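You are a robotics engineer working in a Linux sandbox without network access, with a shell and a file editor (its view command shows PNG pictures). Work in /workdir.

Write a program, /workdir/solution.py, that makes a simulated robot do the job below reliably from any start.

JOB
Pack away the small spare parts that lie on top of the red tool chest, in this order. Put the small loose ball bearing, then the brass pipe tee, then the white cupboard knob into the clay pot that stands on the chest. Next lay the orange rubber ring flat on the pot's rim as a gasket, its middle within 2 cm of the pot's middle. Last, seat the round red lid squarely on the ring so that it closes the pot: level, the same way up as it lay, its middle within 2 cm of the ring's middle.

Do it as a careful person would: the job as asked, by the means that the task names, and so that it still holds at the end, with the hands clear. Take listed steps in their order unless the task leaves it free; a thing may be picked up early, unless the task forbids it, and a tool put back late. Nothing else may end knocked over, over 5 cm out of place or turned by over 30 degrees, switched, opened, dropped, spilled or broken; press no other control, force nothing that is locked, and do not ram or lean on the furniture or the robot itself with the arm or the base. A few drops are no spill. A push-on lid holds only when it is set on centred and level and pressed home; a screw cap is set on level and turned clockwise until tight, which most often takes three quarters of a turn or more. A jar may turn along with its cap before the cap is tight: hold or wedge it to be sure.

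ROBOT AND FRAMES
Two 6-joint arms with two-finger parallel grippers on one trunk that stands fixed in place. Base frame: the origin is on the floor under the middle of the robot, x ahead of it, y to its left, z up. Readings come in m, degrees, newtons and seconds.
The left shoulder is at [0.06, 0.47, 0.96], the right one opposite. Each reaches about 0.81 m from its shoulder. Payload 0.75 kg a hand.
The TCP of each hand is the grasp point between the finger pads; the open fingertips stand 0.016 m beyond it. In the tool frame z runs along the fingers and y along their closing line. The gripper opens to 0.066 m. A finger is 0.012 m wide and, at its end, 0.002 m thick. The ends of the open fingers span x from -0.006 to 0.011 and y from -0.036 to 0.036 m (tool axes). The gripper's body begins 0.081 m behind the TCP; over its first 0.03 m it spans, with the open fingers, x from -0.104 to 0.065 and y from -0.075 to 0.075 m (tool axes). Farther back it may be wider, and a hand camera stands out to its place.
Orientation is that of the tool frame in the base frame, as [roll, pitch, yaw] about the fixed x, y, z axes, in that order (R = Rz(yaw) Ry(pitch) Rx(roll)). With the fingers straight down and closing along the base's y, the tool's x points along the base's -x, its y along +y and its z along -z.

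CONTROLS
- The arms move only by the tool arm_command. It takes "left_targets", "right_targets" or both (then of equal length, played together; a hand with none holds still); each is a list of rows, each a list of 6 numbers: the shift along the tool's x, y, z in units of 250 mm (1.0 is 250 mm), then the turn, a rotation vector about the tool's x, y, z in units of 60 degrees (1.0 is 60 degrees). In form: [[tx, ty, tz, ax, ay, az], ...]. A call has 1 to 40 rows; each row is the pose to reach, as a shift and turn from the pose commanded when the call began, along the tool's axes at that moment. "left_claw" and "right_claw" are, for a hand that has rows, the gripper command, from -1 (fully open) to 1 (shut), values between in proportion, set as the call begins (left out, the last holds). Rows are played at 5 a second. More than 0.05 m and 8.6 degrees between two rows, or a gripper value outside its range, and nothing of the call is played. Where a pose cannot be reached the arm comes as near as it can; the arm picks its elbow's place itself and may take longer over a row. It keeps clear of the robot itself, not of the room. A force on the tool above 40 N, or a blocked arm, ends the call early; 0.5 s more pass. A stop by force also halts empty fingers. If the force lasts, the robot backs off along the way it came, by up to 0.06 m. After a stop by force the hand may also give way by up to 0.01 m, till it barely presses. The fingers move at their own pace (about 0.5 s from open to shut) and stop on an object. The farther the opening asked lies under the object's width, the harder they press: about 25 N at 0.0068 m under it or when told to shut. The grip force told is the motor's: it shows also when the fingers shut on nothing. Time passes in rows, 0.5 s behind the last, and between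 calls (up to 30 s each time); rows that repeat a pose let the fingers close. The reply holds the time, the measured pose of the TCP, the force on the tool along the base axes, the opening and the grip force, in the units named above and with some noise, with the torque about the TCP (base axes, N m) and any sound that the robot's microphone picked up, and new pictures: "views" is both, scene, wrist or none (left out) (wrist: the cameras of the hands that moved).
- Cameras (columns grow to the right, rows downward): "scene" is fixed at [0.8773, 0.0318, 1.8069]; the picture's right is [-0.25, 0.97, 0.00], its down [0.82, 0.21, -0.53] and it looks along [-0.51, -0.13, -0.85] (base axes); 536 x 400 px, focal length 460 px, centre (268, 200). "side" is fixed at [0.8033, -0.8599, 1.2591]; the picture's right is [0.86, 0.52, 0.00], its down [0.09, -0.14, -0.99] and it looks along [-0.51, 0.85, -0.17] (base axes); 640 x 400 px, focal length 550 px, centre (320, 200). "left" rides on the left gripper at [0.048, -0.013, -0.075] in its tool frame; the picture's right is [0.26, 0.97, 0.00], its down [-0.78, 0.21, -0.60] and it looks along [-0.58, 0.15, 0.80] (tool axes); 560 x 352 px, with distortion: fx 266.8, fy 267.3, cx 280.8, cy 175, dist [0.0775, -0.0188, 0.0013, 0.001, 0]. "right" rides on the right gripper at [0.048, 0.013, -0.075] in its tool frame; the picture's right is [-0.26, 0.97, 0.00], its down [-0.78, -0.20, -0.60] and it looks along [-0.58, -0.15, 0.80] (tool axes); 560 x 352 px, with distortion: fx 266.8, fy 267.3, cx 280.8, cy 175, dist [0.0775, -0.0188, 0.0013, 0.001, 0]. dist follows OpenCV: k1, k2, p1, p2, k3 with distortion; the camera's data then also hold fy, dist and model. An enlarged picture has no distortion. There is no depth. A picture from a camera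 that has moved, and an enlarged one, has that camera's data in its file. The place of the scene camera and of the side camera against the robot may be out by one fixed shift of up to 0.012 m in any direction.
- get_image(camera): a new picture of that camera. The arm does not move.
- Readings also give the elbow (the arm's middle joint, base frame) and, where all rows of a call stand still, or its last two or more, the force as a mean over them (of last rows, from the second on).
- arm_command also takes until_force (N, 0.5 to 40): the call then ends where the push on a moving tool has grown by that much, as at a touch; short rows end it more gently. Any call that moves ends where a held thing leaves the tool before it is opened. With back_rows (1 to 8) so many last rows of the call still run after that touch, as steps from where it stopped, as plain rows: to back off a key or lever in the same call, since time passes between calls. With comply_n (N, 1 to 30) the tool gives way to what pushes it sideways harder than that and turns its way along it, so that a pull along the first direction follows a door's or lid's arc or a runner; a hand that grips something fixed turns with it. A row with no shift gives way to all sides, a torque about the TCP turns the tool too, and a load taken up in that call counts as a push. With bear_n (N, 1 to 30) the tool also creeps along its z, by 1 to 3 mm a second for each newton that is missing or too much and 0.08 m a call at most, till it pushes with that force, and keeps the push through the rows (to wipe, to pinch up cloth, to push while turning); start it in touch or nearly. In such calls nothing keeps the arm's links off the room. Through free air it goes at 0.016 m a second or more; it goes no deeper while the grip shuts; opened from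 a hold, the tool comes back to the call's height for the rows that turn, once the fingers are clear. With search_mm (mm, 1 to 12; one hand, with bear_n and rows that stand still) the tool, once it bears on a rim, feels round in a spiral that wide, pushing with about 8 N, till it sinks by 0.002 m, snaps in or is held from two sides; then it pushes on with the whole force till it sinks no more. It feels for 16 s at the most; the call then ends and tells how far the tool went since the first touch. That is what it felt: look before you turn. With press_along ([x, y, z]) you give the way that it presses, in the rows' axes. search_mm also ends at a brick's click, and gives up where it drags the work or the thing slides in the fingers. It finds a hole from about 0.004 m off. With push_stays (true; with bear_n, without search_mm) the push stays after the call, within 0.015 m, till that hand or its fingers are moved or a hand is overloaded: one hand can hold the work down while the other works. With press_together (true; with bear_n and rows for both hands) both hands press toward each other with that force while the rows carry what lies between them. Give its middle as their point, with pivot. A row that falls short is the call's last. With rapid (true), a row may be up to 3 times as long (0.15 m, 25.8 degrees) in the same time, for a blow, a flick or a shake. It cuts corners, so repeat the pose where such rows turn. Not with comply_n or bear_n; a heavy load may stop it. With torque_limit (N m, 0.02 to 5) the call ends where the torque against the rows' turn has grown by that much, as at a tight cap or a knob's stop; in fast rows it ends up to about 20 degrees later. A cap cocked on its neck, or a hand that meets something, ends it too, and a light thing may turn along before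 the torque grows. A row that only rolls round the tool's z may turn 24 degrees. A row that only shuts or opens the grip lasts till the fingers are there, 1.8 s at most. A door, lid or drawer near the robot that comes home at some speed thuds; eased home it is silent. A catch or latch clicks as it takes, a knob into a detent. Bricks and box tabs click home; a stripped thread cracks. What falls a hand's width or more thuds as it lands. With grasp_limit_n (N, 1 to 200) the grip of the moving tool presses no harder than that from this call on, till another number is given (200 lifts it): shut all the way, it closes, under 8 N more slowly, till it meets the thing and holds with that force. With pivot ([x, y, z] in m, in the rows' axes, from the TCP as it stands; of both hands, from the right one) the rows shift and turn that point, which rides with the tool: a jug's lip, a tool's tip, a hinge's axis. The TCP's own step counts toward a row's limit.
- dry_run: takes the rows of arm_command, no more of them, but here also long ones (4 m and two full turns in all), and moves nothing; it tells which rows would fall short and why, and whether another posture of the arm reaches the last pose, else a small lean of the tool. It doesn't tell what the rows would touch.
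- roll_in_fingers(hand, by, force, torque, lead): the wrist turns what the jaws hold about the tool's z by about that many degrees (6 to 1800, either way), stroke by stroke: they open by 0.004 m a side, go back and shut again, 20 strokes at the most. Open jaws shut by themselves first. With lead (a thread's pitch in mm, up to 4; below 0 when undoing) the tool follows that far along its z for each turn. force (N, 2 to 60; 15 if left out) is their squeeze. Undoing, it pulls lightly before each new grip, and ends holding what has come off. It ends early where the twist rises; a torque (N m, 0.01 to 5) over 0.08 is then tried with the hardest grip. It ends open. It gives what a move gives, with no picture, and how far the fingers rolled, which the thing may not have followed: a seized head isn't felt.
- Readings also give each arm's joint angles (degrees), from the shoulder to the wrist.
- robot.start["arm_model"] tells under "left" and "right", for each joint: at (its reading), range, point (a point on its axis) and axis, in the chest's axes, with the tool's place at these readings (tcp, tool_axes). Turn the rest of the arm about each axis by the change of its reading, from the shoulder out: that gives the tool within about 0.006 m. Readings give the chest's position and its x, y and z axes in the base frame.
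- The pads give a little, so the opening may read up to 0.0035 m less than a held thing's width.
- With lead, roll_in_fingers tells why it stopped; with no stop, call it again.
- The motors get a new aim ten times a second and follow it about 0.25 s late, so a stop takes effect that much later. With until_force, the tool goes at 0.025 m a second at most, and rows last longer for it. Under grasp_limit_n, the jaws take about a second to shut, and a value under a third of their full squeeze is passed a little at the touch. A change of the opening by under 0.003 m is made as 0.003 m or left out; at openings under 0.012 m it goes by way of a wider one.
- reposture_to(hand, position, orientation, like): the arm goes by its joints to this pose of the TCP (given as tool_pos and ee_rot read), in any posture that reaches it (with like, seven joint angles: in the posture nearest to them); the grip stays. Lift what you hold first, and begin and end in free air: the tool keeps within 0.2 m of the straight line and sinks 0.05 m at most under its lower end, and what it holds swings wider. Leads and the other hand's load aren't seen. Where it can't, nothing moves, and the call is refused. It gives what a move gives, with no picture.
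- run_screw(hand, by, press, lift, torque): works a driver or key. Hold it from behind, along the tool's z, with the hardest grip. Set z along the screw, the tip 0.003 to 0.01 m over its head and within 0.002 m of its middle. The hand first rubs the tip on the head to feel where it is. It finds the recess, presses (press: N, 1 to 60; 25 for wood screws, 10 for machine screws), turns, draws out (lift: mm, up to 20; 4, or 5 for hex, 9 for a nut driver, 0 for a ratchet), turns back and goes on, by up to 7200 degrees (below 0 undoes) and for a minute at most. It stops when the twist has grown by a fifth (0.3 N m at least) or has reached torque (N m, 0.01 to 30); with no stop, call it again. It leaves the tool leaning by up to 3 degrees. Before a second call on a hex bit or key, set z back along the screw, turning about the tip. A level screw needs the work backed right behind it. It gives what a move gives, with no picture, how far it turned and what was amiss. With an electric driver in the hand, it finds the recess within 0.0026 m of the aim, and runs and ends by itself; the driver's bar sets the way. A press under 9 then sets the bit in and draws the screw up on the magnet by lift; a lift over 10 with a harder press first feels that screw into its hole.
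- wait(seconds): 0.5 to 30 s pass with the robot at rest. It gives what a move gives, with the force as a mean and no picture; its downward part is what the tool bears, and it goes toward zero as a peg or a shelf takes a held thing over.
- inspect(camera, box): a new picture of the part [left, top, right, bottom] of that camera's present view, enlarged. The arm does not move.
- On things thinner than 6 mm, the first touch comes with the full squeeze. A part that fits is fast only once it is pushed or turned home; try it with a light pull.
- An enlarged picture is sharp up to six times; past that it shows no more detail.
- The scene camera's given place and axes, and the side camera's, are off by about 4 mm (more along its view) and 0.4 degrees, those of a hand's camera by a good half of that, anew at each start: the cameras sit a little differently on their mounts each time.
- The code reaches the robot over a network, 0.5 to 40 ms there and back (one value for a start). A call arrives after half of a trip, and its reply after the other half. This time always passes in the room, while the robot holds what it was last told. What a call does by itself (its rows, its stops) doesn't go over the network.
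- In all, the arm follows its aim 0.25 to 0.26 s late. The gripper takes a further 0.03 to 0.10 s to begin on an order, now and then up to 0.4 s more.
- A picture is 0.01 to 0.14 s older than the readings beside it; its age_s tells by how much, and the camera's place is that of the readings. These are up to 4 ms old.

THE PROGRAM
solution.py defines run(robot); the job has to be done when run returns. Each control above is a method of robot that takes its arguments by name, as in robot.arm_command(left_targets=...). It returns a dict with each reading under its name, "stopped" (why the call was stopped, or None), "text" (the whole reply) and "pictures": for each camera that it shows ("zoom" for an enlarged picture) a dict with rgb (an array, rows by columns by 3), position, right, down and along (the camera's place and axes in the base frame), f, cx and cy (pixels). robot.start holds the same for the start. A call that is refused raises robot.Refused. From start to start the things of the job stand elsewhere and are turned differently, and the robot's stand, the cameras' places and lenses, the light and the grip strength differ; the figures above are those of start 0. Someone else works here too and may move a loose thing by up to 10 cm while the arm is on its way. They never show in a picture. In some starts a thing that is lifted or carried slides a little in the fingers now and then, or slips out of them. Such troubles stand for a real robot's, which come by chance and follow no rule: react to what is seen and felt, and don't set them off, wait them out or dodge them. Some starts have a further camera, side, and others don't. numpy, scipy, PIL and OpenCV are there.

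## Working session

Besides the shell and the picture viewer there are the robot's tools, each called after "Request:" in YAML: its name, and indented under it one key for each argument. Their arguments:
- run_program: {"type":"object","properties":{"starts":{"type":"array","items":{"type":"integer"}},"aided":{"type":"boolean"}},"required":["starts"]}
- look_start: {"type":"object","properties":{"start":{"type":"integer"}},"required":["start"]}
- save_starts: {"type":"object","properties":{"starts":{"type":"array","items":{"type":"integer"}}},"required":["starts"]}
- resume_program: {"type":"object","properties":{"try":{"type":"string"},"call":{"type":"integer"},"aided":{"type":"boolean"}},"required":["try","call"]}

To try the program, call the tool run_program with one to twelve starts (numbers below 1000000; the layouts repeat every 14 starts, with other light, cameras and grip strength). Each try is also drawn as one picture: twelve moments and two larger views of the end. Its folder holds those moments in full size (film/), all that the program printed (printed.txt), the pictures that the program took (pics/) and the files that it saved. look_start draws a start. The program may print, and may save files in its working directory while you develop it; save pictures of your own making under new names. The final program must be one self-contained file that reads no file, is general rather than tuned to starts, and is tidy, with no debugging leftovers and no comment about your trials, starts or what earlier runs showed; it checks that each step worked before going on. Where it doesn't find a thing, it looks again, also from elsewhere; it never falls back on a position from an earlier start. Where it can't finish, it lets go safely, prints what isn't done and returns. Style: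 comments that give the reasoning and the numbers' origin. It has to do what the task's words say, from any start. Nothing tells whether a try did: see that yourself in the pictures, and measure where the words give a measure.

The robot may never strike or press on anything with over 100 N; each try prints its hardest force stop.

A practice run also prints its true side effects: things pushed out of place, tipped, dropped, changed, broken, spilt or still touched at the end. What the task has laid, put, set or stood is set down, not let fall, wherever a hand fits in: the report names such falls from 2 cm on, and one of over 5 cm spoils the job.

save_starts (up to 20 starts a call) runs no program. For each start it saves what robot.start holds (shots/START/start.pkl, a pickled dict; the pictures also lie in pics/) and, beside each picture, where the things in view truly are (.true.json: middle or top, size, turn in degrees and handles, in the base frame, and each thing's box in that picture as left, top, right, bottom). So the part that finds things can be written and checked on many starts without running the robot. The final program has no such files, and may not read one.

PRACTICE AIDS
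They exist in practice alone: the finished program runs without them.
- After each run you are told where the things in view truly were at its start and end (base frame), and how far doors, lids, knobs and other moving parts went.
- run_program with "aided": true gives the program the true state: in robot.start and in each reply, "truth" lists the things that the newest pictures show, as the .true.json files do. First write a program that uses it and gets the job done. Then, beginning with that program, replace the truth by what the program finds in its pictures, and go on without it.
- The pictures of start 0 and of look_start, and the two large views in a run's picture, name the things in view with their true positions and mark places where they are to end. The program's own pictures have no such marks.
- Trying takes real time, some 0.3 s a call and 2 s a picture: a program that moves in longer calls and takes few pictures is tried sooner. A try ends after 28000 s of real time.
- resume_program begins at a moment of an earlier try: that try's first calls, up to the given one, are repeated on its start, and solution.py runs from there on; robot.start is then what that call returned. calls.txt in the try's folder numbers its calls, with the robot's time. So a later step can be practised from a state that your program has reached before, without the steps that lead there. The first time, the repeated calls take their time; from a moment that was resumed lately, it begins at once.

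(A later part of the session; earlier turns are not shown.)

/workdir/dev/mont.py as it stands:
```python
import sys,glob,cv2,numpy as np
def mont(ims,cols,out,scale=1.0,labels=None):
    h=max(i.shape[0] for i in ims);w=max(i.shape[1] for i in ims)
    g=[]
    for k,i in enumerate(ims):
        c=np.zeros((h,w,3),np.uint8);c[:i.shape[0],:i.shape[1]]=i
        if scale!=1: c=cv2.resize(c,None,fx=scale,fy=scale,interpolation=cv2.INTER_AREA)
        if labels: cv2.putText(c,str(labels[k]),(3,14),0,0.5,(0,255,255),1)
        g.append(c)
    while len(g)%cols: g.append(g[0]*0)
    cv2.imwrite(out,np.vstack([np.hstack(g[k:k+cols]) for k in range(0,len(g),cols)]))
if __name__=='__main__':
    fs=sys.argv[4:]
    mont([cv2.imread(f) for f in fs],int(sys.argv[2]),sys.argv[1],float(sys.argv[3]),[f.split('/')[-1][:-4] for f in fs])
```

```bash
cd /workdir; cat dev/p3_arm.py dev/p4_plan.py
```

```text
# ---------------------------------------------------------------- moving an arm

class Arm:
    """Moves an arm to true poses, allowing for its joints' offsets and friction."""

    # Friction lets each joint trail its command by this much, whichever way it last went
    # (measured in free air). Commands lead by as much.
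    PLAY = np.array([0.17, 1.05, 0.36, 0.17, 0.35, 0.15]) * DEG
    # Fixed offsets of the joints: the hand is off by degrees, the fingertips by millimetres.
    OFFSETS = np.array([1.2, 0.8, 0.8, 3.0, 2.0, 3.0]) * DEG
    # What these don't explain (backlash, bending) changes over some degrees of travel.
    WANDER = np.array([0.10, 0.08, 0.10, 0.30, 0.25, 0.25]) * DEG

    def __init__(self, name, robot, world):
        self.name, self.robot, self.world, self.belief = name, robot, world, world.belief
        self.offsets = self.belief.add(self.OFFSETS)
        self.wander = self.belief.add(self.WANDER)
        self.sag = self.belief.add([1.0 * DEG])
        self.mount = self.belief.add([2.5 * MM] * 3 + [0.25 * DEG] * 3)
        self.read(robot.start)
        self.aim = self.joints.copy()   # the joints last commanded
        self.lead = np.zeros(6)         # the part of the aim that is there for friction
        self.bias = np.zeros(6)         # the part that is there for sag
        self.stopped = None

    def read(self, reply):
        axes = Rotation.from_euler("xyz", reply[self.name + "_ee_rot"], degrees=True).as_matrix()
        self.joints = inverse(self.name, Pose(np.array(reply[self.name + "_tool_pos"]), axes))
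        self.gap = max(reply[self.name + "_finger_gap"], 0.0)

    def lever(self, q):
        """How far the wrist stands out beyond its usual 0.5 m; the shoulder sags by that."""
        return UPPER_ARM * np.cos(q[1]) + FOREARM * np.cos(q[1] + q[2]) - 0.5

    def error(self, q, x):
        error = x[self.offsets] + x[self.wander]
        error[1] += x[self.sag][0] * self.lever(q)
        return error

    def true_tool(self, q, x):
        """The tool's true pose at these readings, and how each error moves it."""
        tool, axes, points = forward(self.name, q + self.error(q, x))
        twists = np.zeros((len(x), 6))
        twists[self.offsets] = twists[self.wander] = np.hstack([np.cross(points, axes), axes])
        twists[self.sag] = twists[self.offsets][1] * self.lever(q)
        return tool, twists

    def camera(self, view, x):
        tool, twists = self.true_tool(view.joints[self], x)
        mount = forward(self.name, view.joints[self])[0].inverse() * view.given
        pose = tool * mount.nudged(x[self.mount])
        twists[self.mount] = free_twists(tool.R, pose.p)
        return pose, twists

    @property
    def tool(self):
        return self.tool_at(self.joints)

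    def tool_at(self, q):
        return forward(self.name, q + self.error(q, self.belief.mean))[0]

    def joints_for(self, tool):
        q = inverse(self.name, tool)
        return q - self.error(q, self.belief.mean)

    def reaches(self, tool, spare=0.0):
        if norm(tool.p - HAND_LENGTH * tool.R[:, 2] - SHOULDERS[self.name]) > REACH - spare:
            return False
        q = inverse(self.name, tool)
        return bool(np.all(q > JOINT_LOW) and np.all(q < JOINT_HIGH))

    def send(self, aims, gap=None, look=False):
        """Play joint aims as rows. Gives the hand's view at the end if look is set."""
        start = forward(self.name, self.aim)[0].inverse()
        steps = [start * forward(self.name, q)[0] for q in aims]
        call = {self.name + "_targets": [
            [*map(float, step.p / 0.25), *map(float, turn_vector(step.R) / (60 * DEG))]
            for step in steps]}
        if gap is not None:
            call[self.name + "_claw"] = float(np.clip(1 - 2 * gap / FULL_GAP, -1, 1))
        if look:
            call["views"] = "wrist"
        reply = self.robot.arm_command(**call)
        before = self.joints
        for arm in self.world.arms:
            arm.read(reply)
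        self.belief.fade(self.wander, np.exp(-norm(self.joints - before) / (25 * DEG)),
                         np.diag(self.WANDER ** 2))
        self.aim = aims[-1]
        self.stopped = reply["stopped"] or ("out of reach" in reply["text"] and "too short")
        if self.stopped:
            # After a stop the commanded pose is the measured one.
            self.aim = self.joints
        return View(reply["pictures"][self.name], self, self.world.arms) if look else None

    def follow(self, path, gap=None, look=False, touching=False, retries=2):
        """Go through joint readings, one a row. If touching, falling short is to be expected."""
        aims, last = [self.aim], self.joints
        for q in path:
            # A joint that is to turn by 0.1 degrees or more gets its whole lead.
            self.lead = np.clip(self.lead + (q - last) * self.PLAY / (0.05 * DEG),
                                -self.PLAY, self.PLAY)
            aim, last = q + self.bias + self.lead, q
            step = forward(self.name, aims[-1])[0].inverse() * forward(self.name, aim)[0]
            # A row may span 50 mm and 8.6 degrees.
            rows = int(max(norm(step.p) / 0.042, norm(turn_vector(step.R)) / (7.2 * DEG))) + 1
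            aims += list(np.linspace(aims[-1], aim, rows + 1)[1:])
        # Pictures lag by up to 0.14 s, so the hand has to be at rest by then.
        aims = aims[1:] + aims[-1:] * 2
        view = None
        while aims:
            rows, aims = aims[:40], aims[40:]
            view = self.send(rows, gap, look and not aims)
            if not self.stopped:
                continue
            if "left the tool" in self.stopped:
                raise Slip("it has slipped out of the fingers")
            if "force" not in self.stopped or touching or not retries:
                raise Trouble(f"the {self.name} arm was {self.stopped}")
            # The joints' friction alone can read as 40 N, so the rest is tried at half speed.
            rest = path[int(np.argmin(norm(np.array(path) - self.joints, 1))):]
            halves = [q for a, b in zip([self.joints] + rest, rest) for q in ((a + b) / 2, b)]
            return self.follow(halves, gap, look, retries=retries - 1)
        if not touching:
            self.bias += 0.8 * np.clip(path[-1] - self.joints, -1.5 * DEG, 1.5 * DEG)
        return view

    def line(self, goal, speed, **how):
        """Go straight to a true pose at that speed (m/s), slowing toward the end."""
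        start = self.tool
        span = max(norm(goal.p - start.p), 0.2 * norm(turn_vector(goal.R @ start.R.T)))
        rows = int(1.25 * span / (0.2 * speed)) + 1
        parts = np.sin(np.linspace(0, 1, rows + 1)[1:] * 1.25) / np.sin(1.25)
        poses = [start.toward(goal, part) for part in parts]
        if inverse(self.name, goal)[2] < 8 * DEG:
            raise Trouble(f"a pose is out of the {self.name} arm's reach")
        return self.follow([self.joints_for(pose) for pose in poses], **how)

    def arrive(self, goal, speed, tolerance=0.002, **how):
        """Go straight to a pose, and make up for it where friction has held the hand back."""
        for _ in range(3):
            view = self.line(goal, speed, **how)
            if norm(self.tool(TIP) - goal(TIP)) < tolerance:
                break
        return view

    def set_gap(self, gap, rows=4, look=False):
        """Move the fingers alone; the arm keeps its aim, and so its push."""
        return self.send([self.aim] * rows, gap, look)


# ---------------------------------------------------------------- planning

# The fingertips travel this high: the closed pot is 85 mm tall, and a part hangs 16 mm lower.
CRUISE = TOP + 0.12
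ROUND = np.arange(0, 360, 10) * DEG


def tips_at(point, axes):
    return Pose(point - axes @ TIP, axes)


def strain(arm, tool, spare=0.003):
    """A cost for a pose: twisted wrists and a stretched elbow follow their commands worst."""
    if not arm.reaches(tool, spare):
        return np.inf
    q = inverse(arm.name, tool) / DEG
    return abs(q[3]) / 40 + abs(q[5]) / 90 + 2 * ramp(q[2], 38, 20)


def drawn_back(arm, tool, distance):
    """The pose that far back along the fingers, and nearer the shoulder where reach asks it."""
    pose = tool.shifted(-distance * tool.R[:, 2])
    inward = -turn_z(heading_from(arm.name, pose.p))[:, 0]
    for _ in range(50):
        if arm.reaches(pose, min(0.2 * distance, 0.015)):
            break
        pose = pose.shifted(0.002 * inward)
    return pose


def hover(arm, tool):
    """The pose at cruising height from which the fingers point at their goal."""
    return drawn_back(arm, tool, max(CRUISE - tool(TIP)[2], 0) / max(-tool.R[2, 2], 0.5))


def posts_of(things):
    """Rows of x, y, radius and top."""
    rows = [[*thing.pose(MM * np.array([x, y, 0.0]))[:2], MM * radius, thing.pose.p[2] + MM * top]
            for thing in things for x, y, radius, top in thing.kind.posts]
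    return np.array(rows + [[0, 0, 0, 0]])


def clearance(points, posts):
    beside = norm(points[:, None, :2] - posts[:, :2], 2) - posts[:, 2]
    return np.maximum(beside, points[:, None, 2] - posts[:, 3]).min()


@dataclass
class Hold:
    """A way to take a thing, in its frame: the hand's heading and the fingertips' lowest point."""
    heading: float
    point: np.ndarray
    width: float
    cost: float = 0.0

    def tool(self, tilt):
        # A leaning fingertip (10 mm wide) leads with its corner.
        corner = np.array([5 * MM * np.clip(tilt / (25 * DEG), -1, 1), 0, 0])
        axes = hand_axes(self.heading, tilt)
        along = corner if self.width < 0.012 else np.zeros(3)
        point = self.point * MM - axes @ along * [1, 1, 0] - axes[2] @ corner * UP
        return tips_at(point, axes)


def holds(kind, on_mat):
    """Narrow holds let the fingers reach deepest into the pot. Ring and lid are wider than the
    hand opens and are taken by their walls; for the ring the tips bear lightly on the mat."""
    if kind is TEE:
        return ([Hold(a * DEG, np.array([0, 10.5, 3.5]), 0.018) for a in (90, -90)]
                + [Hold(a * DEG, np.array([0, 0, 3.5]), 0.031, 2.0) for a in (0, 180)])
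    if kind in (RING, LID):
        radius, height = (35.5, -3.0 * on_mat) if kind is RING else (33.0, 1.5)
        return [Hold(a, turn_z(a) @ [0, side * radius, height], kind.width)
                for a in ROUND for side in (-1, 1)]
    return [Hold(a, np.array([0, 0, 2.0]), kind.width) for a in ROUND]


@dataclass
class Grip:
    arm: Arm
    local: Pose     # the tool in the thing's frame
    width: float

    @property
    def opening(self):
        """8 mm to spare on either side."""
        return self.width + 0.016


def plan_grip(arms, thing, obstacles, onward):
    """The cheapest grip that is within reach and clear of the obstacles, or None.
    onward(grip, tilt) is the cost of what is to follow it."""
    pose, posts = thing.pose, posts_of(obstacles)
    options = []
    for arm in arms:
        for hold in holds(thing.kind, pose.p[2] < TOP + 0.03):
            for tilt in np.arange(-24 if thing.kind is TEE else 0, 45, 4) * DEG:
                grip = Grip(arm, hold.tool(tilt), hold.width)
                cost = hold.cost + abs(tilt) / (10 * DEG) + strain(arm, pose * grip.local)
                if cost < np.inf:
                    options.append((cost, grip, tilt))
    best = (np.inf, None)
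    for cost, grip, tilt in sorted(options, key=lambda option: option[0]):
        if cost >= best[0]:
            break
        cost += onward(grip, tilt)
        if cost >= best[0]:
            continue
        goal, skin = pose * grip.local, hand_skin(grip.opening)
        high = hover(grip.arm, goal)
        if not (grip.arm.reaches(high) and grip.arm.reaches(goal.shifted(0.012 * UP))):
            continue
        way = [goal.toward(high, part) for part in np.linspace(0, 1, 6)]
        room = min(clearance(np.vstack([step(skin) for step in way]), posts),
                   goal(BODY_SKIN)[:, 2].min() - TOP - 0.004)
        # The camera should see the thing on the way in.
        eye = way[2](np.array([0.048, 0, -0.075]))
        sight = clearance(np.linspace(pose.p + 0.01 * UP, eye, 12), posts)
        cost += 6 * ramp(room, 0.014, 0.002) + 3 * (sight < 0.004)
        if room > 0.002 and cost < best[0]:
            best = (cost, grip)
    return best[1]


def plan_level(arm, held, centre, spare):
    """The easiest tool pose that lays a held thing level at centre: (cost, pose)."""
    tools = [Pose(centre, turn_z(yaw)) * held.inverse() for yaw in ROUND]
    costs = [strain(arm, tool.shifted(0.012 * UP), spare) if arm.reaches(tool) else np.inf
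             for tool in tools]
    return min(costs), tools[int(np.argmin(costs))]


def lean_to_reach(arm, point):
    """The least tilt with which the fingertips reach a point, heading straight out."""
    for tilt in np.arange(0, 46, 3) * DEG:
        if arm.reaches(tips_at(point, hand_axes(heading_from(arm.name, point), tilt)), 0.008):
            return tilt
    return np.inf


def plan_drop(arm, load, gap, pot, lowest):
    """The tool's pose that takes a load (points in the tool's frame) deepest into the pot along
    the fingers, but no lower than lowest, with room to open to gap. None if there is none."""
    rim = pot + POT_HEIGHT * UP
    points = np.vstack([hand_skin(gap), load])
    best = (np.inf, None)
    for heading in heading_from(arm.name, pot) + np.array([0, -15, 15]) * DEG:
        for tilt in np.arange(0, 41, 4) * DEG:
            axes = hand_axes(heading, tilt)
            turned = (points - TIP) @ axes.T
            depths = np.arange(-30, 50)[:, None] * MM * axes[:, 2]
            for shift in np.arange(-16, 9, 2) * MM:
                tips = shift * turn_z(heading)[:, 0] + depths
                at = turned + tips[:, None]
                radius, z = norm(at[..., :2], 2), at[..., 2]
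                wall = np.interp(z, [POT_FLOOR - POT_HEIGHT, 0], [POT_FLOOR_RADIUS, POT_MOUTH])
                # 2.5 mm is twice what the hand misses its aim by.
                hits = (z < 2.5 * MM) & (radius > wall - 2.5 * MM) & (radius < 0.046)
                bottom = rim[2] + z[:, -len(load):].min(1)
                stop = np.argmax(hits.any(1) | (bottom < lowest)) - 1
                cost = bottom[stop] + 0.1 * MM * tilt / DEG
                if stop < 0 or tips[stop, 2] > -0.005 or cost >= best[0]:
                    continue
                tool = tips_at(rim + tips[stop], axes)
                cost += MM * strain(arm, tool)
                if cost < best[0] and arm.reaches(tool.shifted(-0.04 * axes[:, 2])):
                    best = (cost, tool)
    return best[1]
```

```bash
cd /workdir; cat dev/p5_job.py dev/p9_log.py; cat dev/replay.py
```

```text
# ---------------------------------------------------------------- the job

ORDER = (BEARING, TEE, KNOB, RING, LID)
SLOW, BRISK = 0.04, 0.12    # m/s: near things, and in free air
# Leaning more, the fingers hardly get into the pot and the camera looks past the chest.
MOST_LEAN = 31 * DEG


def parking(arm):
    """Beside the robot and out of the scene camera's way, with the floor behind the fingers."""
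    side = np.sign(SHOULDERS[arm.name][1])
    return Pose(np.array([0.25, side * 0.62, 1.10]), hand_axes(side * 40 * DEG, -15 * DEG))


def spread_about(pivot, origin, shift, spin):
    """Covariance of a pose at origin that may shift, and turn about a pivot."""
    lever = np.eye(6)
    lever[:3, 3:] = np.cross(np.eye(3), origin - pivot).T
    return lever @ spread(shift, spin) @ lever.T


def tilt_of(pose):
    return np.arccos(min(pose.R[2, 2], 1))


class Job:
    def __init__(self, robot):
        self.robot, self.world = robot, World()
        self.arms = self.world.arms = [Arm(name, robot, self.world) for name in SHOULDERS]
        self.scene = FixedCamera("scene", self.world.belief)
        self.overview = View(robot.start["pictures"]["scene"], self.scene, self.arms)
        self.things = self.world.things
        self.pot = self.things[POT]
        self.packed = []    # the things that are in or on the pot
        self.attempts = dict.fromkeys(self.things.values(), 0)

    # ------------------------------------------------------------ looking

    def look(self):
        reply = self.robot.get_image(camera="scene")
        self.overview = View(reply["pictures"]["scene"], self.scene, self.arms)
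        return self.overview

    def zoom(self, point, radius):
        """The scene camera's enlarged view of that radius round a point; None if out of view."""
        lens = self.world.lens(self.overview)
        half = radius * lens.focal[0] / lens.depth(point)
        pixel = lens.project(point)
        if not lens.shows(pixel, -0.5 * half):
            return None
        pixel = np.clip(pixel, half, lens.size - half)
        box = [int(v) for v in (*(pixel - half), *(pixel + half))]
        reply = self.robot.inspect(camera="scene", box=box)
        return View(reply["pictures"]["zoom"], self.scene, self.arms)

    def learn(self, view):
        """Track a view and forget the places that have turned out empty."""
        if view is None:
            return set()
        seen, missing = self.world.track(view)
        for thing in missing:
            if not thing.holder:
                thing.forget()
        return seen

    def search_views(self, near):
        """Ever more laborious views of the mat, those around a point first."""
        spots = self.world.mat(grid((-0.14, 0, 0.14), (-0.24, -0.08, 0.08, 0.24), 0))
        spots = sorted(spots, key=lambda spot: norm(spot - near))
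        for spot in [near] + spots[:3]:
            yield self.zoom(spot, 0.11)
        for arm in self.arms:
            self.stand_back(arm)
        yield self.look()
        for spot in spots:
            yield self.zoom(spot, 0.11)
        # What hides behind the pot shows from the robot's side.
        for spot in spots:
            arm = min(self.arms, key=lambda arm: norm(spot - SHOULDERS[arm.name]))
            if self.held_by(arm):
                continue
            axes = hand_axes(heading_from(arm.name, spot), 0)
            pose = drawn_back(arm, tips_at(spot, axes), 0.16)
            if arm.reaches(pose):
                yield self.travel(arm, pose, FULL_GAP, look=True)

    def locate(self, needed):
        """Find whichever of the needed things, and of the other loose ones, have no place."""
        def lost():
            return [t for t in self.things.values() if t.rest is None and t not in self.packed]

        def scan(view):
            self.learn(view)
            for thing in lost():
                self.world.find(view, thing)
            return not set(needed) & set(lost())

        if scan(self.look()):
            return
        thing = next(t for t in lost() if t in needed)
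        near = next(p for p in (thing.last, self.pot.last, self.world.mat.p) if p is not None)
        if not any(view and scan(view) for view in self.search_views(near)):
            raise Trouble("no view shows the " + next(t.kind.name for t in lost() if t in needed))

    def expect(self, seen, *things):
        for thing in things:
            if thing not in seen:
                if not thing.holder:
                    thing.forget()
                raise Trouble(f"the {thing.kind.name} is not seen where it was")

    # ------------------------------------------------------------ moving

    def held_by(self, arm):
        return next((t for t in self.things.values() if t.holder is arm), None)

    def rise(self, arm, look=False):
        """Straight up for the first 12 mm, then back along the fingers to cruising height."""
        if arm.tool(TIP)[2] > CRUISE - 0.012:
            return None
        if arm.reaches(arm.tool.shifted(0.012 * UP), spare=-0.004):
            arm.line(arm.tool.shifted(0.012 * UP), SLOW)
        return arm.line(hover(arm, arm.tool), BRISK, look=look)

    def cruise(self, arm, goal, gap=None, look=False):
        """Go by the joints, which never leaves the reach, and lift what would dip too low."""
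        self.rise(arm)
        end = arm.joints_for(goal)
        rows = int(max(norm(goal.p - arm.tool.p) / 0.03,
                       np.abs(end - arm.joints).max() / (6 * DEG))) + 2
        path = []
        for part in 0.5 - 0.5 * np.cos(np.linspace(0, np.pi, rows + 1)[1:]):
            pose = arm.tool_at(arm.joints + part * (end - arm.joints))
            dip = min(CRUISE, goal(TIP)[2]) - pose(TIP)[2]
            path.append(arm.joints_for(drawn_back(arm, pose.shifted(dip * UP), 0)
                                       if dip > 0.003 else pose))
        return arm.follow(path, gap, look)

    def stand_back(self, arm):
        """Park; with something in the hand, stay over the mat in case it slips."""
        goal = parking(arm)
        if self.held_by(arm):
            corner = self.world.mat(np.array([-0.13, np.sign(goal.p[1]) * 0.24, CRUISE - TOP]))
            goal = tips_at(corner, hand_axes(heading_from(arm.name, corner), 0))
        if norm(goal.p - arm.tool.p) > 0.03:
            self.cruise(arm, goal)

    def travel(self, arm, goal, gap=None, look=False):
        """Only one arm is over the chest at a time."""
        for other in self.arms:
            if other is not arm:
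                self.stand_back(other)
        return self.cruise(arm, goal, gap, look)

    # ------------------------------------------------------------ choosing

    def seat_of(self, thing):
        """The point where the ring's or the lid's foot belongs."""
        if thing.kind is LID:
            return np.append(self.things[RING].pose.p[:2], TOP + POT_HEIGHT + RING_HEIGHT)
        return self.pot.pose.p + POT_HEIGHT * UP

    def lean_at_pot(self, arm):
        return lean_to_reach(arm, self.pot.pose.p + (POT_HEIGHT - 0.01) * UP)

    def free_spots(self, thing):
        """Spots on the mat with room for a hand, best first for the arm nearest the pot."""
        taker = min(self.arms, key=self.lean_at_pot)
        posts = posts_of(other for other in self.world.placed() if other is not thing)

        def cost(spot):
            # Both hands lean in from their shoulders' side, so the room is needed there.
            ways = [spot + part * (SHOULDERS[arm.name] - spot) * [1, 1, 0] + 0.02 * UP
                    for arm in self.arms for part in (0, 0.1, 0.2)]
            room = min(clearance(np.array(ways), posts[posts[:, 3] > TOP + 0.02]) - 0.02,
                       clearance(spot[None] - 0.1 * UP, posts))
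            leans = [lean_to_reach(arm, spot) / (10 * DEG) * (1 + (arm is taker))
                     for arm in self.arms]
            return sum(leans) + 12 * ramp(room, 0.08, 0.04) + 100 * (room < 0.045)

        return sorted(self.world.mat(grid(np.arange(-0.145, 0.1, 0.025),
                                          np.arange(-0.25, 0.26, 0.025), 0)), key=cost)

    def choose_grip(self, thing):
        """A grip with which that arm can finish the step or, failing that, pass the thing on."""
        flat = thing.kind in (RING, LID)
        leans = {arm: self.lean_at_pot(arm) for arm in self.arms}
        nearest = min(self.arms, key=leans.get)
        obstacles = [other for other in self.world.placed() if other is not thing
                     and (thing.pose.p[2] < TOP + 0.03 or other not in [self.pot, *self.packed])]

        def plan(arms, goal):
            costs = {}

            def onward(grip, tilt):
                held = grip.local.inverse()
                key = (grip.arm, tilt, held.p[1] > 0)
                if key not in costs:
                    # 15 mm of reach are kept for how the thing comes to sit in the fingers.
                    costs[key] = (plan_level(grip.arm, held, goal, 0.015)[0] if goal is not None
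                                  else leans[grip.arm] / (6 * DEG))
                return costs[key]

            return plan_grip(arms, thing, obstacles, onward)

        grip = plan([arm for arm in self.arms if arm is nearest or leans[arm] < MOST_LEAN],
                    self.seat_of(thing) if flat else None)
        grip = grip or plan(self.arms, self.free_spots(thing)[0])
        if grip is None:
            raise Trouble("no arm can get at it")
        return grip

    # ------------------------------------------------------------ steps

    def prepare(self):
        """Park, learn how the hands' cameras sit, and find the mat."""
        for arm in self.arms:
            for tilt in (0, -12, 12):
                pose = parking(arm)
                pose = Pose(pose.p, pose.R @ turn_y(tilt * DEG))
                if self.world.fit_fingers(self.cruise(arm, pose, FULL_GAP, look=True)):
                    break
        if not any(self.world.find_mat(self.look()) for _ in range(3)):
            raise GiveUp("the chest's top is not in view")
        self.locate([self.things[kind] for kind in (POT, *ORDER)])

    def pick(self, thing):
        grip = self.choose_grip(thing)
        arm, planned = grip.arm, thing.pose.p

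        def goal(back=0.0):
            return drawn_back(arm, thing.pose * grip.local, back)

        def check(view):
            self.expect(self.learn(view), thing)
            if norm(thing.pose.p - planned) > 0.02:
                raise Trouble("it lies elsewhere than the grip was planned for")

        check(self.travel(arm, hover(arm, goal()), FULL_GAP, look=True))
        if arm.tool(TIP)[2] > goal(0.06)(TIP)[2]:
            check(arm.line(goal(0.05), BRISK, look=True))
        check(arm.line(goal(0.028), SLOW, gap=grip.opening, look=True))
        arm.arrive(goal(0.012), SLOW)
        arm.line(goal(), SLOW, touching=True)
        arm.set_gap(0)
        # The pads give, so the gap reads up to 3.5 mm less than the width.
        if not -0.005 < arm.gap - grip.width < 0.003:
            arm.set_gap(grip.opening)
            thing.forget()
            raise Trouble("the fingers missed it")
        # Closing has drawn the thing onto the hand's middle plane, and may have turned it.
        held = arm.tool.inverse() * thing.pose
        held.p[1] = grip.local.inverse().p[1]
        thing.put(held, spread_about(TIP, held.p, (1.5, 0.7, 1.5), 4),
                  spread_about(TIP, held.p, (2, 0.3, 2), 4), arm)
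        thing.width = grip.width
        self.check_hold(thing, self.learn(self.rise(arm, look=True)))

    def check_hold(self, thing, seen):
        """The gap tells whether a thing is still held; for the lid's thin wall, the camera."""
        if thing not in seen if thing.kind is LID else thing.holder.gap < 0.3 * thing.width:
            raise Slip("it is not in the fingers")

    def put_in_pot(self, thing):
        """Lower a part as far as the fingers fit, and let go. False if the arm can't reach."""
        arm, pot = thing.holder, self.pot
        load = thing.local(np.vstack(thing.kind.body.hulls)[::2])
        gap = max(thing.width, arm.gap) + 0.004
        # The parts already in the pot could lie on top of each other.
        lowest = TOP + POT_FLOOR + sum(t.kind.posts[-1][3] * MM for t in self.packed)
        tool = plan_drop(arm, load, gap, pot.pose.p, lowest)
        if tool is None:
            return False
        tool = tool.shifted(-pot.pose.p)
        # This far back along the fingers the load is 10 mm clear of the rim.
        outside = (POT_HEIGHT + 0.01 - tool(load)[:, 2].min()) / -tool.R[2, 2]

        def goal(back=0.0):
            return tool.shifted(pot.pose.p - back * tool.R[:, 2])

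        def check(view):
            seen = self.learn(view)
            self.check_hold(thing, seen)
            self.expect(seen, pot)

        check(self.travel(arm, hover(arm, goal()), look=True))
        check(arm.line(drawn_back(arm, goal(), outside), BRISK, look=True))
        check(arm.line(goal(outside / 2), SLOW, look=True))
        arm.line(goal(), SLOW, touching=True)
        self.check_hold(thing, ())
        arm.set_gap(gap)
        thing.forget()
        self.packed.append(thing)
        arm.line(goal(outside / 2), SLOW)
        self.learn(arm.line(hover(arm, goal()), BRISK, look=True))
        view = self.zoom(pot.last, 0.11)
        if view and self.world.find(view, thing):
            self.packed.remove(thing)
            raise Trouble("it lies beside the pot")
        return True

    def lay_down(self, thing, seat, base=None):
        """Set the held thing down level with its foot at seat(), on the mat or on a base.
        False if the arm can't reach."""
        arm = thing.holder
        cost, tool = plan_level(arm, thing.local, seat(), 0.002)
        if cost == np.inf:
            return False

        def goal(height):
            return Pose(seat() + height * UP - tool.R @ thing.local.p, tool.R)

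        def check(view):
            seen = self.learn(view)
            if base:
                seen |= self.learn(self.zoom(seat(), 0.075))
                self.expect(seen, base)
            self.check_hold(thing, seen)

        check(self.travel(arm, hover(arm, goal(0.012)), look=True))
        # A thing that has turned in the fingers hangs lower on one side.
        if tilt_of(thing.pose) > 5 * DEG:
            cost, tool = plan_level(arm, thing.local, seat(), 0.002)
            if cost == np.inf:
                return False
            check(self.travel(arm, hover(arm, goal(0.012)), look=True))
        check(arm.line(goal(0.014), BRISK, look=True))
        for tries_left in (2, 1, 0):
            arm.arrive(goal(0.007), SLOW)
            # The arm gives 0.5 N for each mm, so aiming 3 mm low makes a light, sure touch.
            check(arm.line(goal(-0.003), SLOW, look=True, touching=True))
            off = thing.pose.p - seat()
            if not (base and tries_left) or (norm(off[:2]) < 0.002 and off[2] < 0.004):
                break
            arm.line(arm.tool.shifted(0.008 * UP), SLOW)
        pose = thing.pose
        arm.set_gap(thing.width + 0.009)
        thing.lay(np.append(pose.p[:2], seat()[2]), np.arctan2(pose.R[1, 0], pose.R[0, 0]), 2)
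        self.rise(arm)
        seen = self.learn(arm.set_gap(FULL_GAP, look=True))
        if base:
            self.check_seat(thing, seen)
        return True

    def check_seat(self, thing, seen):
        """Ring or lid counts as placed once its outline fits, level and at its seat's height."""
        seen = seen | self.learn(self.zoom(self.pot.last + POT_HEIGHT * UP, 0.075))
        self.expect(seen, self.pot, thing)
        off = norm((thing.pose.p - self.seat_of(thing))[:2])
        # 20 mm are allowed, but the lid covers the ring's hole only when it is within 3 mm.
        if off > (0.005 if self.attempts[thing] < 3 else 0.015):
            raise Trouble(f"it lies {off / MM:.0f} mm off the middle")
        self.packed.append(thing)

    def set_aside(self, thing):
        """Put the held thing on the mat, where both arms can take it up."""
        for spot in self.free_spots(thing)[:60:4]:
            if self.lay_down(thing, lambda: spot):
                return
        raise Trouble("there is no spot to put it down")

    def advance(self, thing):
        """One attempt at getting a thing to its place."""
        for other in map(self.held_by, self.arms):
            if other not in (None, thing):
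                self.set_aside(other)
        self.locate([thing, self.pot])
        if not thing.holder:
            self.pick(thing)
        leans = [self.lean_at_pot(arm) for arm in self.arms]
        if self.lean_at_pot(thing.holder) <= max(MOST_LEAN, min(leans)):
            if (self.lay_down(thing, lambda: self.seat_of(thing), self.pot)
                    if thing.kind in (RING, LID) else self.put_in_pot(thing)):
                return
        self.set_aside(thing)

    def to_do(self):
        return [self.things[kind] for kind in ORDER if self.things[kind] not in self.packed]

    def work(self):
        while self.to_do():
            thing = self.to_do()[0]
            self.attempts[thing] += 1
            if self.attempts[thing] > 8:
                raise GiveUp(f"the {thing.kind.name} could not be put in its place")
            try:
                self.advance(thing)
            except (Trouble, self.robot.Refused) as trouble:
                print(f"{thing.kind.name}: {trouble}")
                if isinstance(trouble, Slip):
                    thing.forget()
                for arm in self.arms:
                    self.rise(arm)


def run(robot):
    job = Job(robot)
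    try:
        job.prepare()
        job.work()
    except (GiveUp, Trouble) as reason:
        print(f"Not done: {reason}")
    for arm in job.arms:
        job.stand_back(arm)


# ---- development only
import pickle as _pk, time as _time, traceback as _tb
_LOG = []
_NAMES = {'clay pot':POT,'bearing block':BLOCK,'rubber jar ring':RING,'spare jar lid':LID,'cupboard knob':KNOB,'pipe tee':TEE,'ball bearing':BEARING}
class _Rec:
    def __init__(s, rb):
        s.rb = rb; s.start = rb.start; s.Refused = rb.Refused; s.keep('start', {}, rb.start)
    def keep(s, name, k, r):
        c = dict(r); c['pictures'] = {n: dict(p, rgb=cv2.imencode('.png', p['rgb'])[1]) for n, p in r.get('pictures', {}).items()}
        _LOG.append((name, k, c))
    def __getattr__(s, name):
        def call(**k):
            try: r = getattr(s.rb, name)(**k)
            except s.Refused as e:
                _LOG.append((name, k, str(e))); raise
            s.keep(name, k, r); return r
        return call
_run = run
def run(robot):
    t0 = _time.time()
    try: _run(_Rec(robot))
    except Exception: print(_tb.format_exc()[-700:])
    finally:
        _pk.dump(_LOG, open('log.pkl', 'wb')); print('calls', len(_LOG), 'real', round(_time.time() - t0), 'cpu', round(_time.process_time()))
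"""replay.py RUN [first last] [-q] [-cur]: replays a try offline; overlays of the calls first..last go to /tmp/a.png"""
import sys,pickle,glob,traceback
sys.path.insert(0,'dev')
from mont import mont
args=[a for a in sys.argv[1:] if not a.startswith('-')]; flags=[a for a in sys.argv[1:] if a.startswith('-')]
D=glob.glob(f'runs/{args[0]}')[0]; lo,hi=(int(args[1]),int(args[2])) if len(args)>2 else (0,9999)
src=open('solution.py' if '-cur' in flags else D+'/solution.py').read().split('# ---- development only')[0]
exec(compile(src,'sol','exec'))
NAMES={'clay pot':POT,'bearing block':BLOCK,'rubber jar ring':RING,'spare jar lid':LID,'cupboard knob':KNOB,'pipe tee':TEE,'ball bearing':BEARING}
SHORT={POT:'pot',BLOCK:'blk',RING:'ring',LID:'lid',KNOB:'knob',TEE:'tee',BEARING:'brg'}
L=pickle.load(open(D+'/log.pkl','rb'))
def dec(r):
    r=dict(r); r['pictures']={n:dict(p,rgb=cv2.imdecode(p['rgb'],1)) for n,p in r['pictures'].items()}; return r
class End(BaseException): pass
class RB:
    class Refused(Exception): pass
    def __init__(s): s.start=dec(L[0][2]); s.i=0; s.r=s.start
    def __getattr__(s,name):
        def call(**k):
            s.i+=1
            if s.i>=len(L) or s.i>hi: raise End
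            n,k0,r=L[s.i]
            if n!=name: print('DIVERGED',s.i,n,name); raise End
            if isinstance(r,str): raise s.Refused(r)
            s.r=dec(r); return s.r
        return call
rb=RB(); ims=[]; labs=[]
def say(*a):
    if lo<=rb.i<=hi and '-q' not in flags: print(*a)
def overlay(w,v):
    im=v.picture['rgb'][...,::-1].copy(); x=w.belief.mean; lens=w.lens(v); hid=w.robot_mask(v,lens,x)
    if '-raw' in flags: return im
    cv2.drawContours(im,cv2.findContours(hid,0,1)[0],-1,(255,0,0),1)
    for m in w.matches(v,x,w.placed()+w.edges,hid,3):
        for u,d,f,s in zip(m.pixels,m.offsets,m.found,m.sigma): cv2.circle(im,tuple(np.int32(u*16)),10,(0,255,0) if f and abs(d)<.8*s else (255,0,255),-1,cv2.LINE_AA,4)
    return im
f1=lambda v:'('+' '.join(f'{x:.1f}' for x in v)+')'
def rel(w):
    T={NAMES[t['name']]:t for t in rb.r.get('truth',[]) if t['name'] in NAMES}; out=[]
    for k,t in w.things.items():
        if t.rest is not None and (t.holder or t.pose.p[2]>TOP+.03):
            out.append(f"{SHORT[k]}@{f1((t.pose.p-w.things[POT].pose.p)*1e3) if w.things[POT].rest is not None else ''}t{np.degrees(np.arccos(min(1,t.pose.R[2,2]))):.0f}")
            if k in T and POT in T: out[-1]+=' true'+f1((np.array(T[k]['centre'])-[*T[POT]['centre'][:2],TOP])*1e3)+f"t{T[k]['tilt']}"
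    return ' '.join(out)
_track=World.track
CASES=[]
def track(w,v,*a,**k):
    if '-dump' in flags:
        import copy
        arms=[(x,x.robot) for x in w.arms]
        for x,_ in arms: x.robot=None
        v._reliefs={}; v._colours={}; rgb=v.rgb; v.rgb=None
        CASES.append((D,rb.i,copy.deepcopy((w,v),{id(k):k for k in SHORT}),rb.r.get('truth'))); v.rgb=rgb
        for x,r in arms: x.robot=r
    res=_track(w,v,*a,**k); seen,missing=res
    if lo<=rb.i<=hi:
        x=w.belief.mean; ms=w.matches(v,x,w.placed(),w.robot_mask(v,w.lens(v),x),3)
        say(f'  {rb.i} view',v.source.name,' '.join(f"{SHORT.get(m.thing.kind,'?')}{'+' if m.thing in seen else '-' if m.thing in missing else '?'}{m.quality:.2f}" for m in ms),rel(w))
        if labs and labs[-1]==rb.i: ims.pop(); labs.pop()
        ims.append(overlay(w,v)); labs.append(rb.i)
    return res
World.track=track
_send=Arm.send
def send(a,aims,gap=None,look=False,*aa,**k):
    v=_send(a,aims,gap,look,*aa,**k); t=a.tool; tip=t(TIP)
    near=min(a.world.placed(),key=lambda h:norm(h.pose.p[:2]-tip[:2])+9*(h.holder is not None),default=None)
    say(rb.i,a.name,len(aims),'rows tip',f1((tip-[0,0,TOP])*1e3),f"tilt {np.degrees(np.arccos(-t.R[2,2])):.0f} gap {a.gap*1e3:.1f}",'F',rb.r[a.name+'_wrist_force'],f"{SHORT.get(near.kind)}{f1((tip-near.pose.p)[:2]*1e3)}" if near else '',(a.stopped or '')[:70])
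    return v
Arm.send=send
_follow=Arm.follow
def follow(a,path,*aa,**k):
    v=_follow(a,path,*aa,**k); say('     miss',f1((a.tool(TIP)-a.tool_at(path[-1])(TIP))*1e3)); return v
Arm.follow=follow
exec("\n".join(l for l in open(D+"/solution.py") if l.startswith("ORDER=")))
try: run(rb)
except End: pass
if ims:
    sc=1.0 if len(ims)<=9 else .7
    mont(ims[:20],3 if len(ims)<=9 else 4,'/tmp/a.png',sc,labs)
```

```bash
cd /workdir; ls runs | tail -20; cat runs/008_start2/printed.txt; python3 dev/replay.py '008_start2' 25 110 | cut -c1-220 | grep -v "miss (" | head -150
```

```text
003_start10
003_start3
004_start1
004_start4
004_start7
005_start20
005_start21
005_start22
005_start23
005_start24
005_start25
006_start0
007_start0
007_start7
008_start1
008_start2
008_start3
008_start6
008_start7
008_start8
ball bearing: the ball bearing is not seen where it was
pipe tee: it has slipped out of the fingers
pipe tee: the pipe tee is not seen where it was
pipe tee: the pipe tee is not seen where it was
pipe tee: the fingers missed it
pipe tee: the fingers missed it
pipe tee: the fingers missed it
pipe tee: the pipe tee is not seen where it was
Not done: the pipe tee could not be put in its place
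calls 125 real 341 cpu 24
25 right 4 rows tip (324.0 -21.0 122.6) tilt 5 gap 66.0 F [8.5, 15.9, 2.4] brg(-21.5 -24.5) 
  25 view right brg+1.00 ring+0.86 lid+1.00 
  26 view scene lid+1.00 pot+1.00 ring+1.00 blk+0.90 
27 right 38 rows tip (243.0 -615.9 187.2) tilt 15 gap 66.0 F [10.2, -7.1, 5.1] blk(-197.8 -388.1) 
28 left 32 rows tip (319.2 31.7 124.5) tilt 1 gap 66.0 F [-11.1, 19.3, -6.5] brg(-26.1 29.9) 
  28 view left brg-1.00 ring+1.00 knob+1.00 pot+1.00 blk+0.84 
ball bearing: the ball bearing is not seen where it was
  29 view scene lid+1.00 pot+0.98 ring+1.00 blk+0.95 
  30 view scene pot+0.94 ring+0.96 knob+1.00 
  30 view scene pot+0.92 ring+1.00 knob+1.00 brg+0.98 
31 left 4 rows tip (323.9 36.2 115.3) tilt 1 gap 66.0 F [4.2, -7.0, 7.5] brg(-21.1 35.6) 
  31 view left brg+1.00 ring+0.91 knob+1.00 tee+0.57 blk+0.81 
32 left 6 rows tip (345.1 1.6 53.7) tilt 1 gap 66.0 F [-13.8, 22.3, -4.4] brg(-0.3 0.6) 
  32 view left brg+1.00 knob+0.97 pot?1.00 tee+0.52 blk+0.79 
33 left 6 rows tip (346.6 1.9 29.5) tilt 0 gap 42.1 F [4.1, -3.3, 6.0] brg(1.1 1.0) 
  33 view left brg+1.00 knob+1.00 pot?1.00 tee+0.74 blk+0.89 
34 left 5 rows tip (345.5 0.0 14.4) tilt 0 gap 42.1 F [1.9, -3.8, 6.2] brg(0.0 -1.2) 
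35 left 4 rows tip (345.9 1.2 0.6) tilt 0 gap 42.1 F [15.8, -25.9, 1.7] brg(0.5 -0.0) 
36 left 4 rows tip (345.9 1.5 0.6) tilt 0 gap 26.8 F [12.1, -20.9, 0.0] brg(0.5 0.4) 
37 left 4 rows tip (345.7 2.6 9.2) tilt 0 gap 26.8 F [-0.6, -0.6, -8.8] knob(-106.2 49.8) 
38 left 9 rows tip (325.5 37.3 121.8) tilt 0 gap 26.8 F [4.7, -8.4, -3.7] ring(-83.5 -117.2) 
  38 view left brg+0.98 ring+0.94 knob+1.00 pot+0.89 tee+0.61 blk+0.88 brg@(-167.1 0.6 120.2)t2 true(-168.0 0.0 126.0)t0
39 left 8 rows tip (473.8 52.6 120.3) tilt 20 gap 26.8 F [-6.8, 6.0, 0.1] pot(-19.0 16.6) 
  39 view left brg+0.97 pot+0.93 knob+1.00 tee?0.64 blk+0.81 brg@(-17.7 18.5 118.9)t21 true(-21.0 21.0 125.0)t20
40 left 5 rows tip (489.8 36.0 88.3) tilt 20 gap 26.8 F [-18.4, 19.2, -6.8] pot(-2.7 0.8) 
  40 view left brg+0.97 pot+1.00 knob+1.00 tee+0.84 blk?1.00 brg@(-1.9 0.8 87.6)t23 true(-6.0 3.0 94.0)t21
41 left 6 rows tip (496.1 33.0 71.5) tilt 20 gap 26.8 F [-12.2, 11.9, -2.0] pot(3.0 -1.8) 
  41 view left brg+0.98 pot+0.94 knob+1.00 tee+0.95 blk?1.00 brg@(4.4 -2.6 70.7)t23 true(1.0 0.0 77.0)t20
42 left 6 rows tip (500.1 27.4 46.2) tilt 20 gap 26.8 F [-6.3, 6.7, 0.9] pot(6.8 -7.2) 
43 left 4 rows tip (499.8 26.3 45.7) tilt 20 gap 30.9 F [-9.6, 10.6, -0.2] pot(6.5 -8.3) 
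44 left 6 rows tip (496.0 34.2 59.9) tilt 19 gap 30.9 F [7.2, -6.9, -4.1] pot(2.7 -0.5) 
45 left 6 rows tip (473.9 51.2 120.8) tilt 21 gap 30.9 F [21.4, -20.1, 5.8] pot(-19.3 16.6) 
  45 view left pot+0.98 knob+1.00 tee+0.40 blk+0.85 
  47 view scene lid+1.00 pot+1.00 ring+1.00 blk+0.95 
48 left 33 rows tip (242.3 616.3 187.2) tilt 15 gap 30.9 F [9.9, 7.8, 5.3] lid(-221.5 354.5) 
49 right 28 rows tip (474.8 -146.9 121.7) tilt 5 gap 66.0 F [-6.6, -5.4, -0.3] tee(-19.9 -11.9) 
  49 view right tee+0.83 blk+0.81 pot?0.60 
50 right 6 rows tip (491.1 -128.1 53.8) tilt 4 gap 66.0 F [-18.3, -16.5, -4.3] tee(4.7 1.1) 
  50 view right tee+0.94 blk+0.70 
51 right 6 rows tip (495.4 -126.4 30.9) tilt 4 gap 34.1 F [2.8, 3.1, 5.5] tee(8.7 1.5) 
  51 view right tee+0.92 blk+0.64 
52 right 5 rows tip (495.3 -127.5 15.1) tilt 4 gap 34.1 F [-0.4, 0.7, 3.4] tee(8.4 0.3) 
53 right 4 rows tip (497.8 -127.1 3.9) tilt 4 gap 34.1 F [2.1, 3.0, 5.9] tee(10.9 0.7) 
54 right 4 rows tip (498.2 -127.6 2.6) tilt 4 gap 16.9 F [9.5, 9.8, 10.5] tee(11.3 0.2) 
55 right 4 rows tip (498.1 -128.6 13.5) tilt 4 gap 16.9 F [0.9, 0.9, -6.1] knob(44.0 -81.9) 
56 right 8 rows tip (466.9 -146.4 118.4) tilt 4 gap 16.9 F [1.9, 1.1, -8.1] blk(19.2 79.5) 
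  56 view right tee?0.01 blk+0.69 knob+1.00 pot?0.53 tee@(-38.1 -183.1 115.4)t0 true(-46.0 -188.0 125.0)t1
57 right 14 rows tip (330.1 -16.4 122.4) tilt 5 gap 16.9 F [4.4, 5.5, 7.5] knob(-124.2 29.9) 
  57 view right tee?0.19 knob+1.00 ring+0.91 lid+0.91 tee@(-169.6 -61.2 119.0)t1 true(-175.0 -71.0 128.0)t1
58 right 8 rows tip (351.5 13.9 17.8) tilt 4 gap 16.9 F [3.3, 7.0, 4.8] knob(-103.4 60.3) 
  58 view right tee?0.21 knob+0.92 pot?0.00 ring+0.68 lid+0.82 tee@(-148.4 -32.3 13.9)t0 true(-153.0 -42.0 24.0)t1
59 right 4 rows tip (350.8 11.9 8.7) tilt 4 gap 16.9 F [-1.1, -3.8, 2.7] knob(-103.9 57.6) 
60 right 3 rows tip (351.8 16.4 15.6) tilt 5 gap 16.9 F [-7.7, -13.6, -3.2] knob(-102.9 62.2) 
61 right 4 rows tip (350.2 14.1 10.9) tilt 4 gap 16.9 F [11.6, 17.7, 2.2] knob(-104.5 59.9) 
62 right 4 rows tip (349.8 12.4 2.6) tilt 4 gap 16.9 F [-2.6, -5.0, 8.4] knob(-104.9 58.1) 
  62 view right tee?0.20 knob+0.81 ring+0.72 lid?0.50 tee@(-150.2 -33.2 -0.5)t0 true(-155.0 -43.0 9.0)t1
63 right 4 rows tip (351.2 11.5 2.8) tilt 4 gap 26.8 F [3.9, 5.1, 2.4] knob(-103.5 57.2) 
64 right 4 rows tip (349.5 8.7 8.3) tilt 3 gap 26.8 F [-0.4, -0.7, -7.6] tee(5.4 6.0) 
65 right 9 rows tip (329.6 -22.0 119.1) tilt 3 gap 26.8 F [2.1, 1.6, -7.0] tee(-14.4 -24.7) 
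66 right 4 rows tip (329.7 -21.6 119.8) tilt 3 gap 65.8 F [3.5, 4.3, -3.3] tee(-14.4 -24.2) 
  66 view right tee+0.70 knob+0.96 pot+0.85 ring+0.95 lid+0.97 
  67 view scene lid+1.00 pot+1.00 ring+1.00 blk+0.93 
68 right 33 rows tip (240.3 -613.0 184.8) tilt 15 gap 65.8 F [9.7, -7.3, 4.4] blk(-203.5 -387.3) 
69 left 35 rows tip (323.7 29.5 125.9) tilt 1 gap 65.8 F [-7.5, 14.7, -4.7] tee(-17.7 33.4) 
  69 view left tee+0.60 pot?0.64 knob+1.00 
70 left 7 rows tip (345.5 5.3 53.8) tilt 0 gap 65.8 F [-14.0, 23.1, -5.6] tee(4.3 9.5) 
  70 view left tee+0.98 knob+0.96 
71 left 6 rows tip (344.0 3.4 32.8) tilt 0 gap 33.8 F [13.0, -20.9, 4.9] tee(3.4 8.3) 
  71 view left tee+0.98 knob+0.96 
72 left 5 rows tip (344.3 5.6 14.2) tilt 0 gap 33.8 F [12.2, -23.0, 2.9] tee(3.9 10.5) 
73 left 4 rows tip (349.0 3.8 6.5) tilt 1 gap 34.3 F [11.8, -16.4, 12.5] tee(8.5 8.6) 
74 left 4 rows tip (346.9 4.7 6.7) tilt 1 gap 16.9 F [4.2, -7.3, 8.4] tee(6.5 9.6) 
75 left 4 rows tip (347.5 4.5 18.1) tilt 1 gap 16.9 F [-2.6, 4.3, -7.3] knob(-106.4 48.8) 
76 left 8 rows tip (330.7 29.0 110.3) tilt 1 gap 0.0 F [-1.9, 2.6, -0.7] knob(-123.3 73.3) stopped in row 6 (left hand): the held thing left the tool; the comman
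pipe tee: it has slipped out of the fingers
  77 view scene lid+1.00 pot+1.00 ring+1.00 blk+0.95 
  78 view scene pot+0.98 ring+1.00 knob+0.97 
  78 view scene pot+0.98 ring+0.98 knob+1.00 tee+0.84 
79 left 34 rows tip (316.1 27.4 123.7) tilt 1 gap 65.8 F [8.9, -12.8, 2.4] tee(-33.2 37.2) 
  79 view left tee?0.64 ring+0.89 pot+0.79 lid?0.50 
pipe tee: the pipe tee is not seen where it was
  80 view scene lid+1.00 pot+1.00 ring+1.00 blk+0.93 
  81 view scene pot+0.98 ring+1.00 knob+1.00 
  81 view scene pot+0.96 ring+1.00 knob+0.97 tee+0.88 
82 left 4 rows tip (315.7 26.6 120.5) tilt 0 gap 65.8 F [-5.3, 9.7, -1.4] tee(-33.7 36.6) 
  82 view left tee?0.64 ring+0.91 pot+0.81 lid?1.00 
pipe tee: the pipe tee is not seen where it was
  83 view scene lid+1.00 pot+1.00 ring+1.00 blk+0.93 
  84 view scene pot+0.98 ring+0.97 knob+1.00 
  84 view scene pot+0.96 ring+1.00 knob+1.00 tee+0.82 
85 left 4 rows tip (318.2 26.6 117.9) tilt 0 gap 65.8 F [-12.6, 21.0, -8.4] tee(-31.4 36.5) 
  85 view left tee+0.74 ring+1.00 pot+0.76 lid?1.00 
86 left 6 rows tip (333.6 -5.0 52.8) tilt 0 gap 65.8 F [-13.4, 22.7, -4.4] tee(-16.3 4.9) 
  86 view left tee+0.87 knob+0.96 pot?0.30 ring?0.94 
87 left 6 rows tip (341.0 -12.1 31.0) tilt 0 gap 33.8 F [-14.0, 22.9, -3.1] tee(-9.1 -2.2) 
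  87 view left tee+0.88 pot?0.31 
88 left 5 rows tip (341.5 -13.7 19.1) tilt 0 gap 33.8 F [12.5, -21.9, 4.5] tee(-8.8 -3.7) 
89 left 3 rows tip (338.9 -12.5 12.0) tilt 0 gap 33.8 F [15.0, -25.4, 2.2] tee(-11.3 -2.5) 
90 left 3 rows tip (339.8 -11.4 12.4) tilt 0 gap 33.8 F [2.1, -4.9, -6.6] tee(-10.5 -1.4) 
91 left 4 rows tip (340.9 -12.7 5.1) tilt 0 gap 33.8 F [14.6, -25.5, 3.0] tee(-9.4 -2.7) 
92 left 4 rows tip (340.3 -12.4 5.4) tilt 1 gap 32.0 F [15.2, -27.0, 2.9] tee(-9.9 -2.4) 
93 left 4 rows tip (340.0 -12.3 6.9) tilt 1 gap 34.1 F [-3.3, 5.4, -5.9] tee(-10.2 -2.3) 
pipe tee: the fingers missed it
94 left 4 rows tip (339.8 -11.5 15.0) tilt 0 gap 34.1 F [1.7, -3.8, -5.1] knob(-114.8 33.5) 
95 left 8 rows tip (317.9 28.2 125.6) tilt 1 gap 34.1 F [10.6, -17.7, 3.2] knob(-136.6 73.2) 
  96 view scene lid+1.00 pot+1.00 ring+1.00 blk+0.93 
  97 view scene pot+0.98 ring+0.97 knob+1.00 
  97 view scene pot+0.96 ring+0.95 knob+0.97 tee+0.88 
98 left 4 rows tip (316.0 27.1 121.1) tilt 0 gap 66.0 F [-12.3, 21.8, -10.0] tee(-33.4 37.2) 
  98 view left tee+0.69 ring+0.91 pot+0.79 lid?1.00 
99 left 6 rows tip (333.4 -6.5 54.3) tilt 0 gap 66.0 F [-11.5, 20.6, -4.3] tee(-16.2 3.5) 
  99 view left tee+0.80 knob+0.85 pot?0.36 ring?1.00 
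100 left 6 rows tip (341.9 -13.6 32.9) tilt 1 gap 34.1 F [-6.4, 10.4, 0.5] tee(-8.0 -3.5) 
  100 view left tee+0.87 pot?0.32 
101 left 5 rows tip (339.2 -11.2 11.9) tilt 1 gap 34.1 F [12.1, -21.0, 1.0] tee(-10.9 -1.0) 
102 left 3 rows tip (341.2 -14.7 16.0) tilt 1 gap 34.1 F [-1.7, 4.1, -7.6] tee(-8.9 -4.6) 
103 left 3 rows tip (338.4 -10.9 12.8) tilt 1 gap 34.1 F [15.1, -26.4, 1.7] tee(-11.7 -0.7) 
104 left 4 rows tip (339.9 -12.4 4.7) tilt 0 gap 34.1 F [14.5, -25.4, 2.9] tee(-10.2 -2.2) 
105 left 4 rows tip (339.7 -11.8 4.7) tilt 0 gap 31.2 F [14.8, -26.1, 2.0] tee(-10.4 -1.6) 
106 left 4 rows tip (339.8 -11.9 4.2) tilt 0 gap 34.3 F [15.1, -25.3, 2.0] tee(-10.2 -1.7) 
pipe tee: the fingers missed it
107 left 4 rows tip (339.0 -9.4 13.7) tilt 0 gap 34.3 F [2.7, -5.4, -6.8] knob(-115.7 35.6) 
108 left 8 rows tip (318.6 28.0 124.5) tilt 0 gap 34.3 F [2.0, -4.5, -5.3] knob(-136.1 73.0) 
  109 view scene lid+1.00 pot+1.00 ring+1.00 blk+0.92 
  110 view scene pot+0.98 ring+0.97 knob+1.00 
  110 view scene pot+0.96 ring+1.00 knob+1.00 tee+0.70 
```

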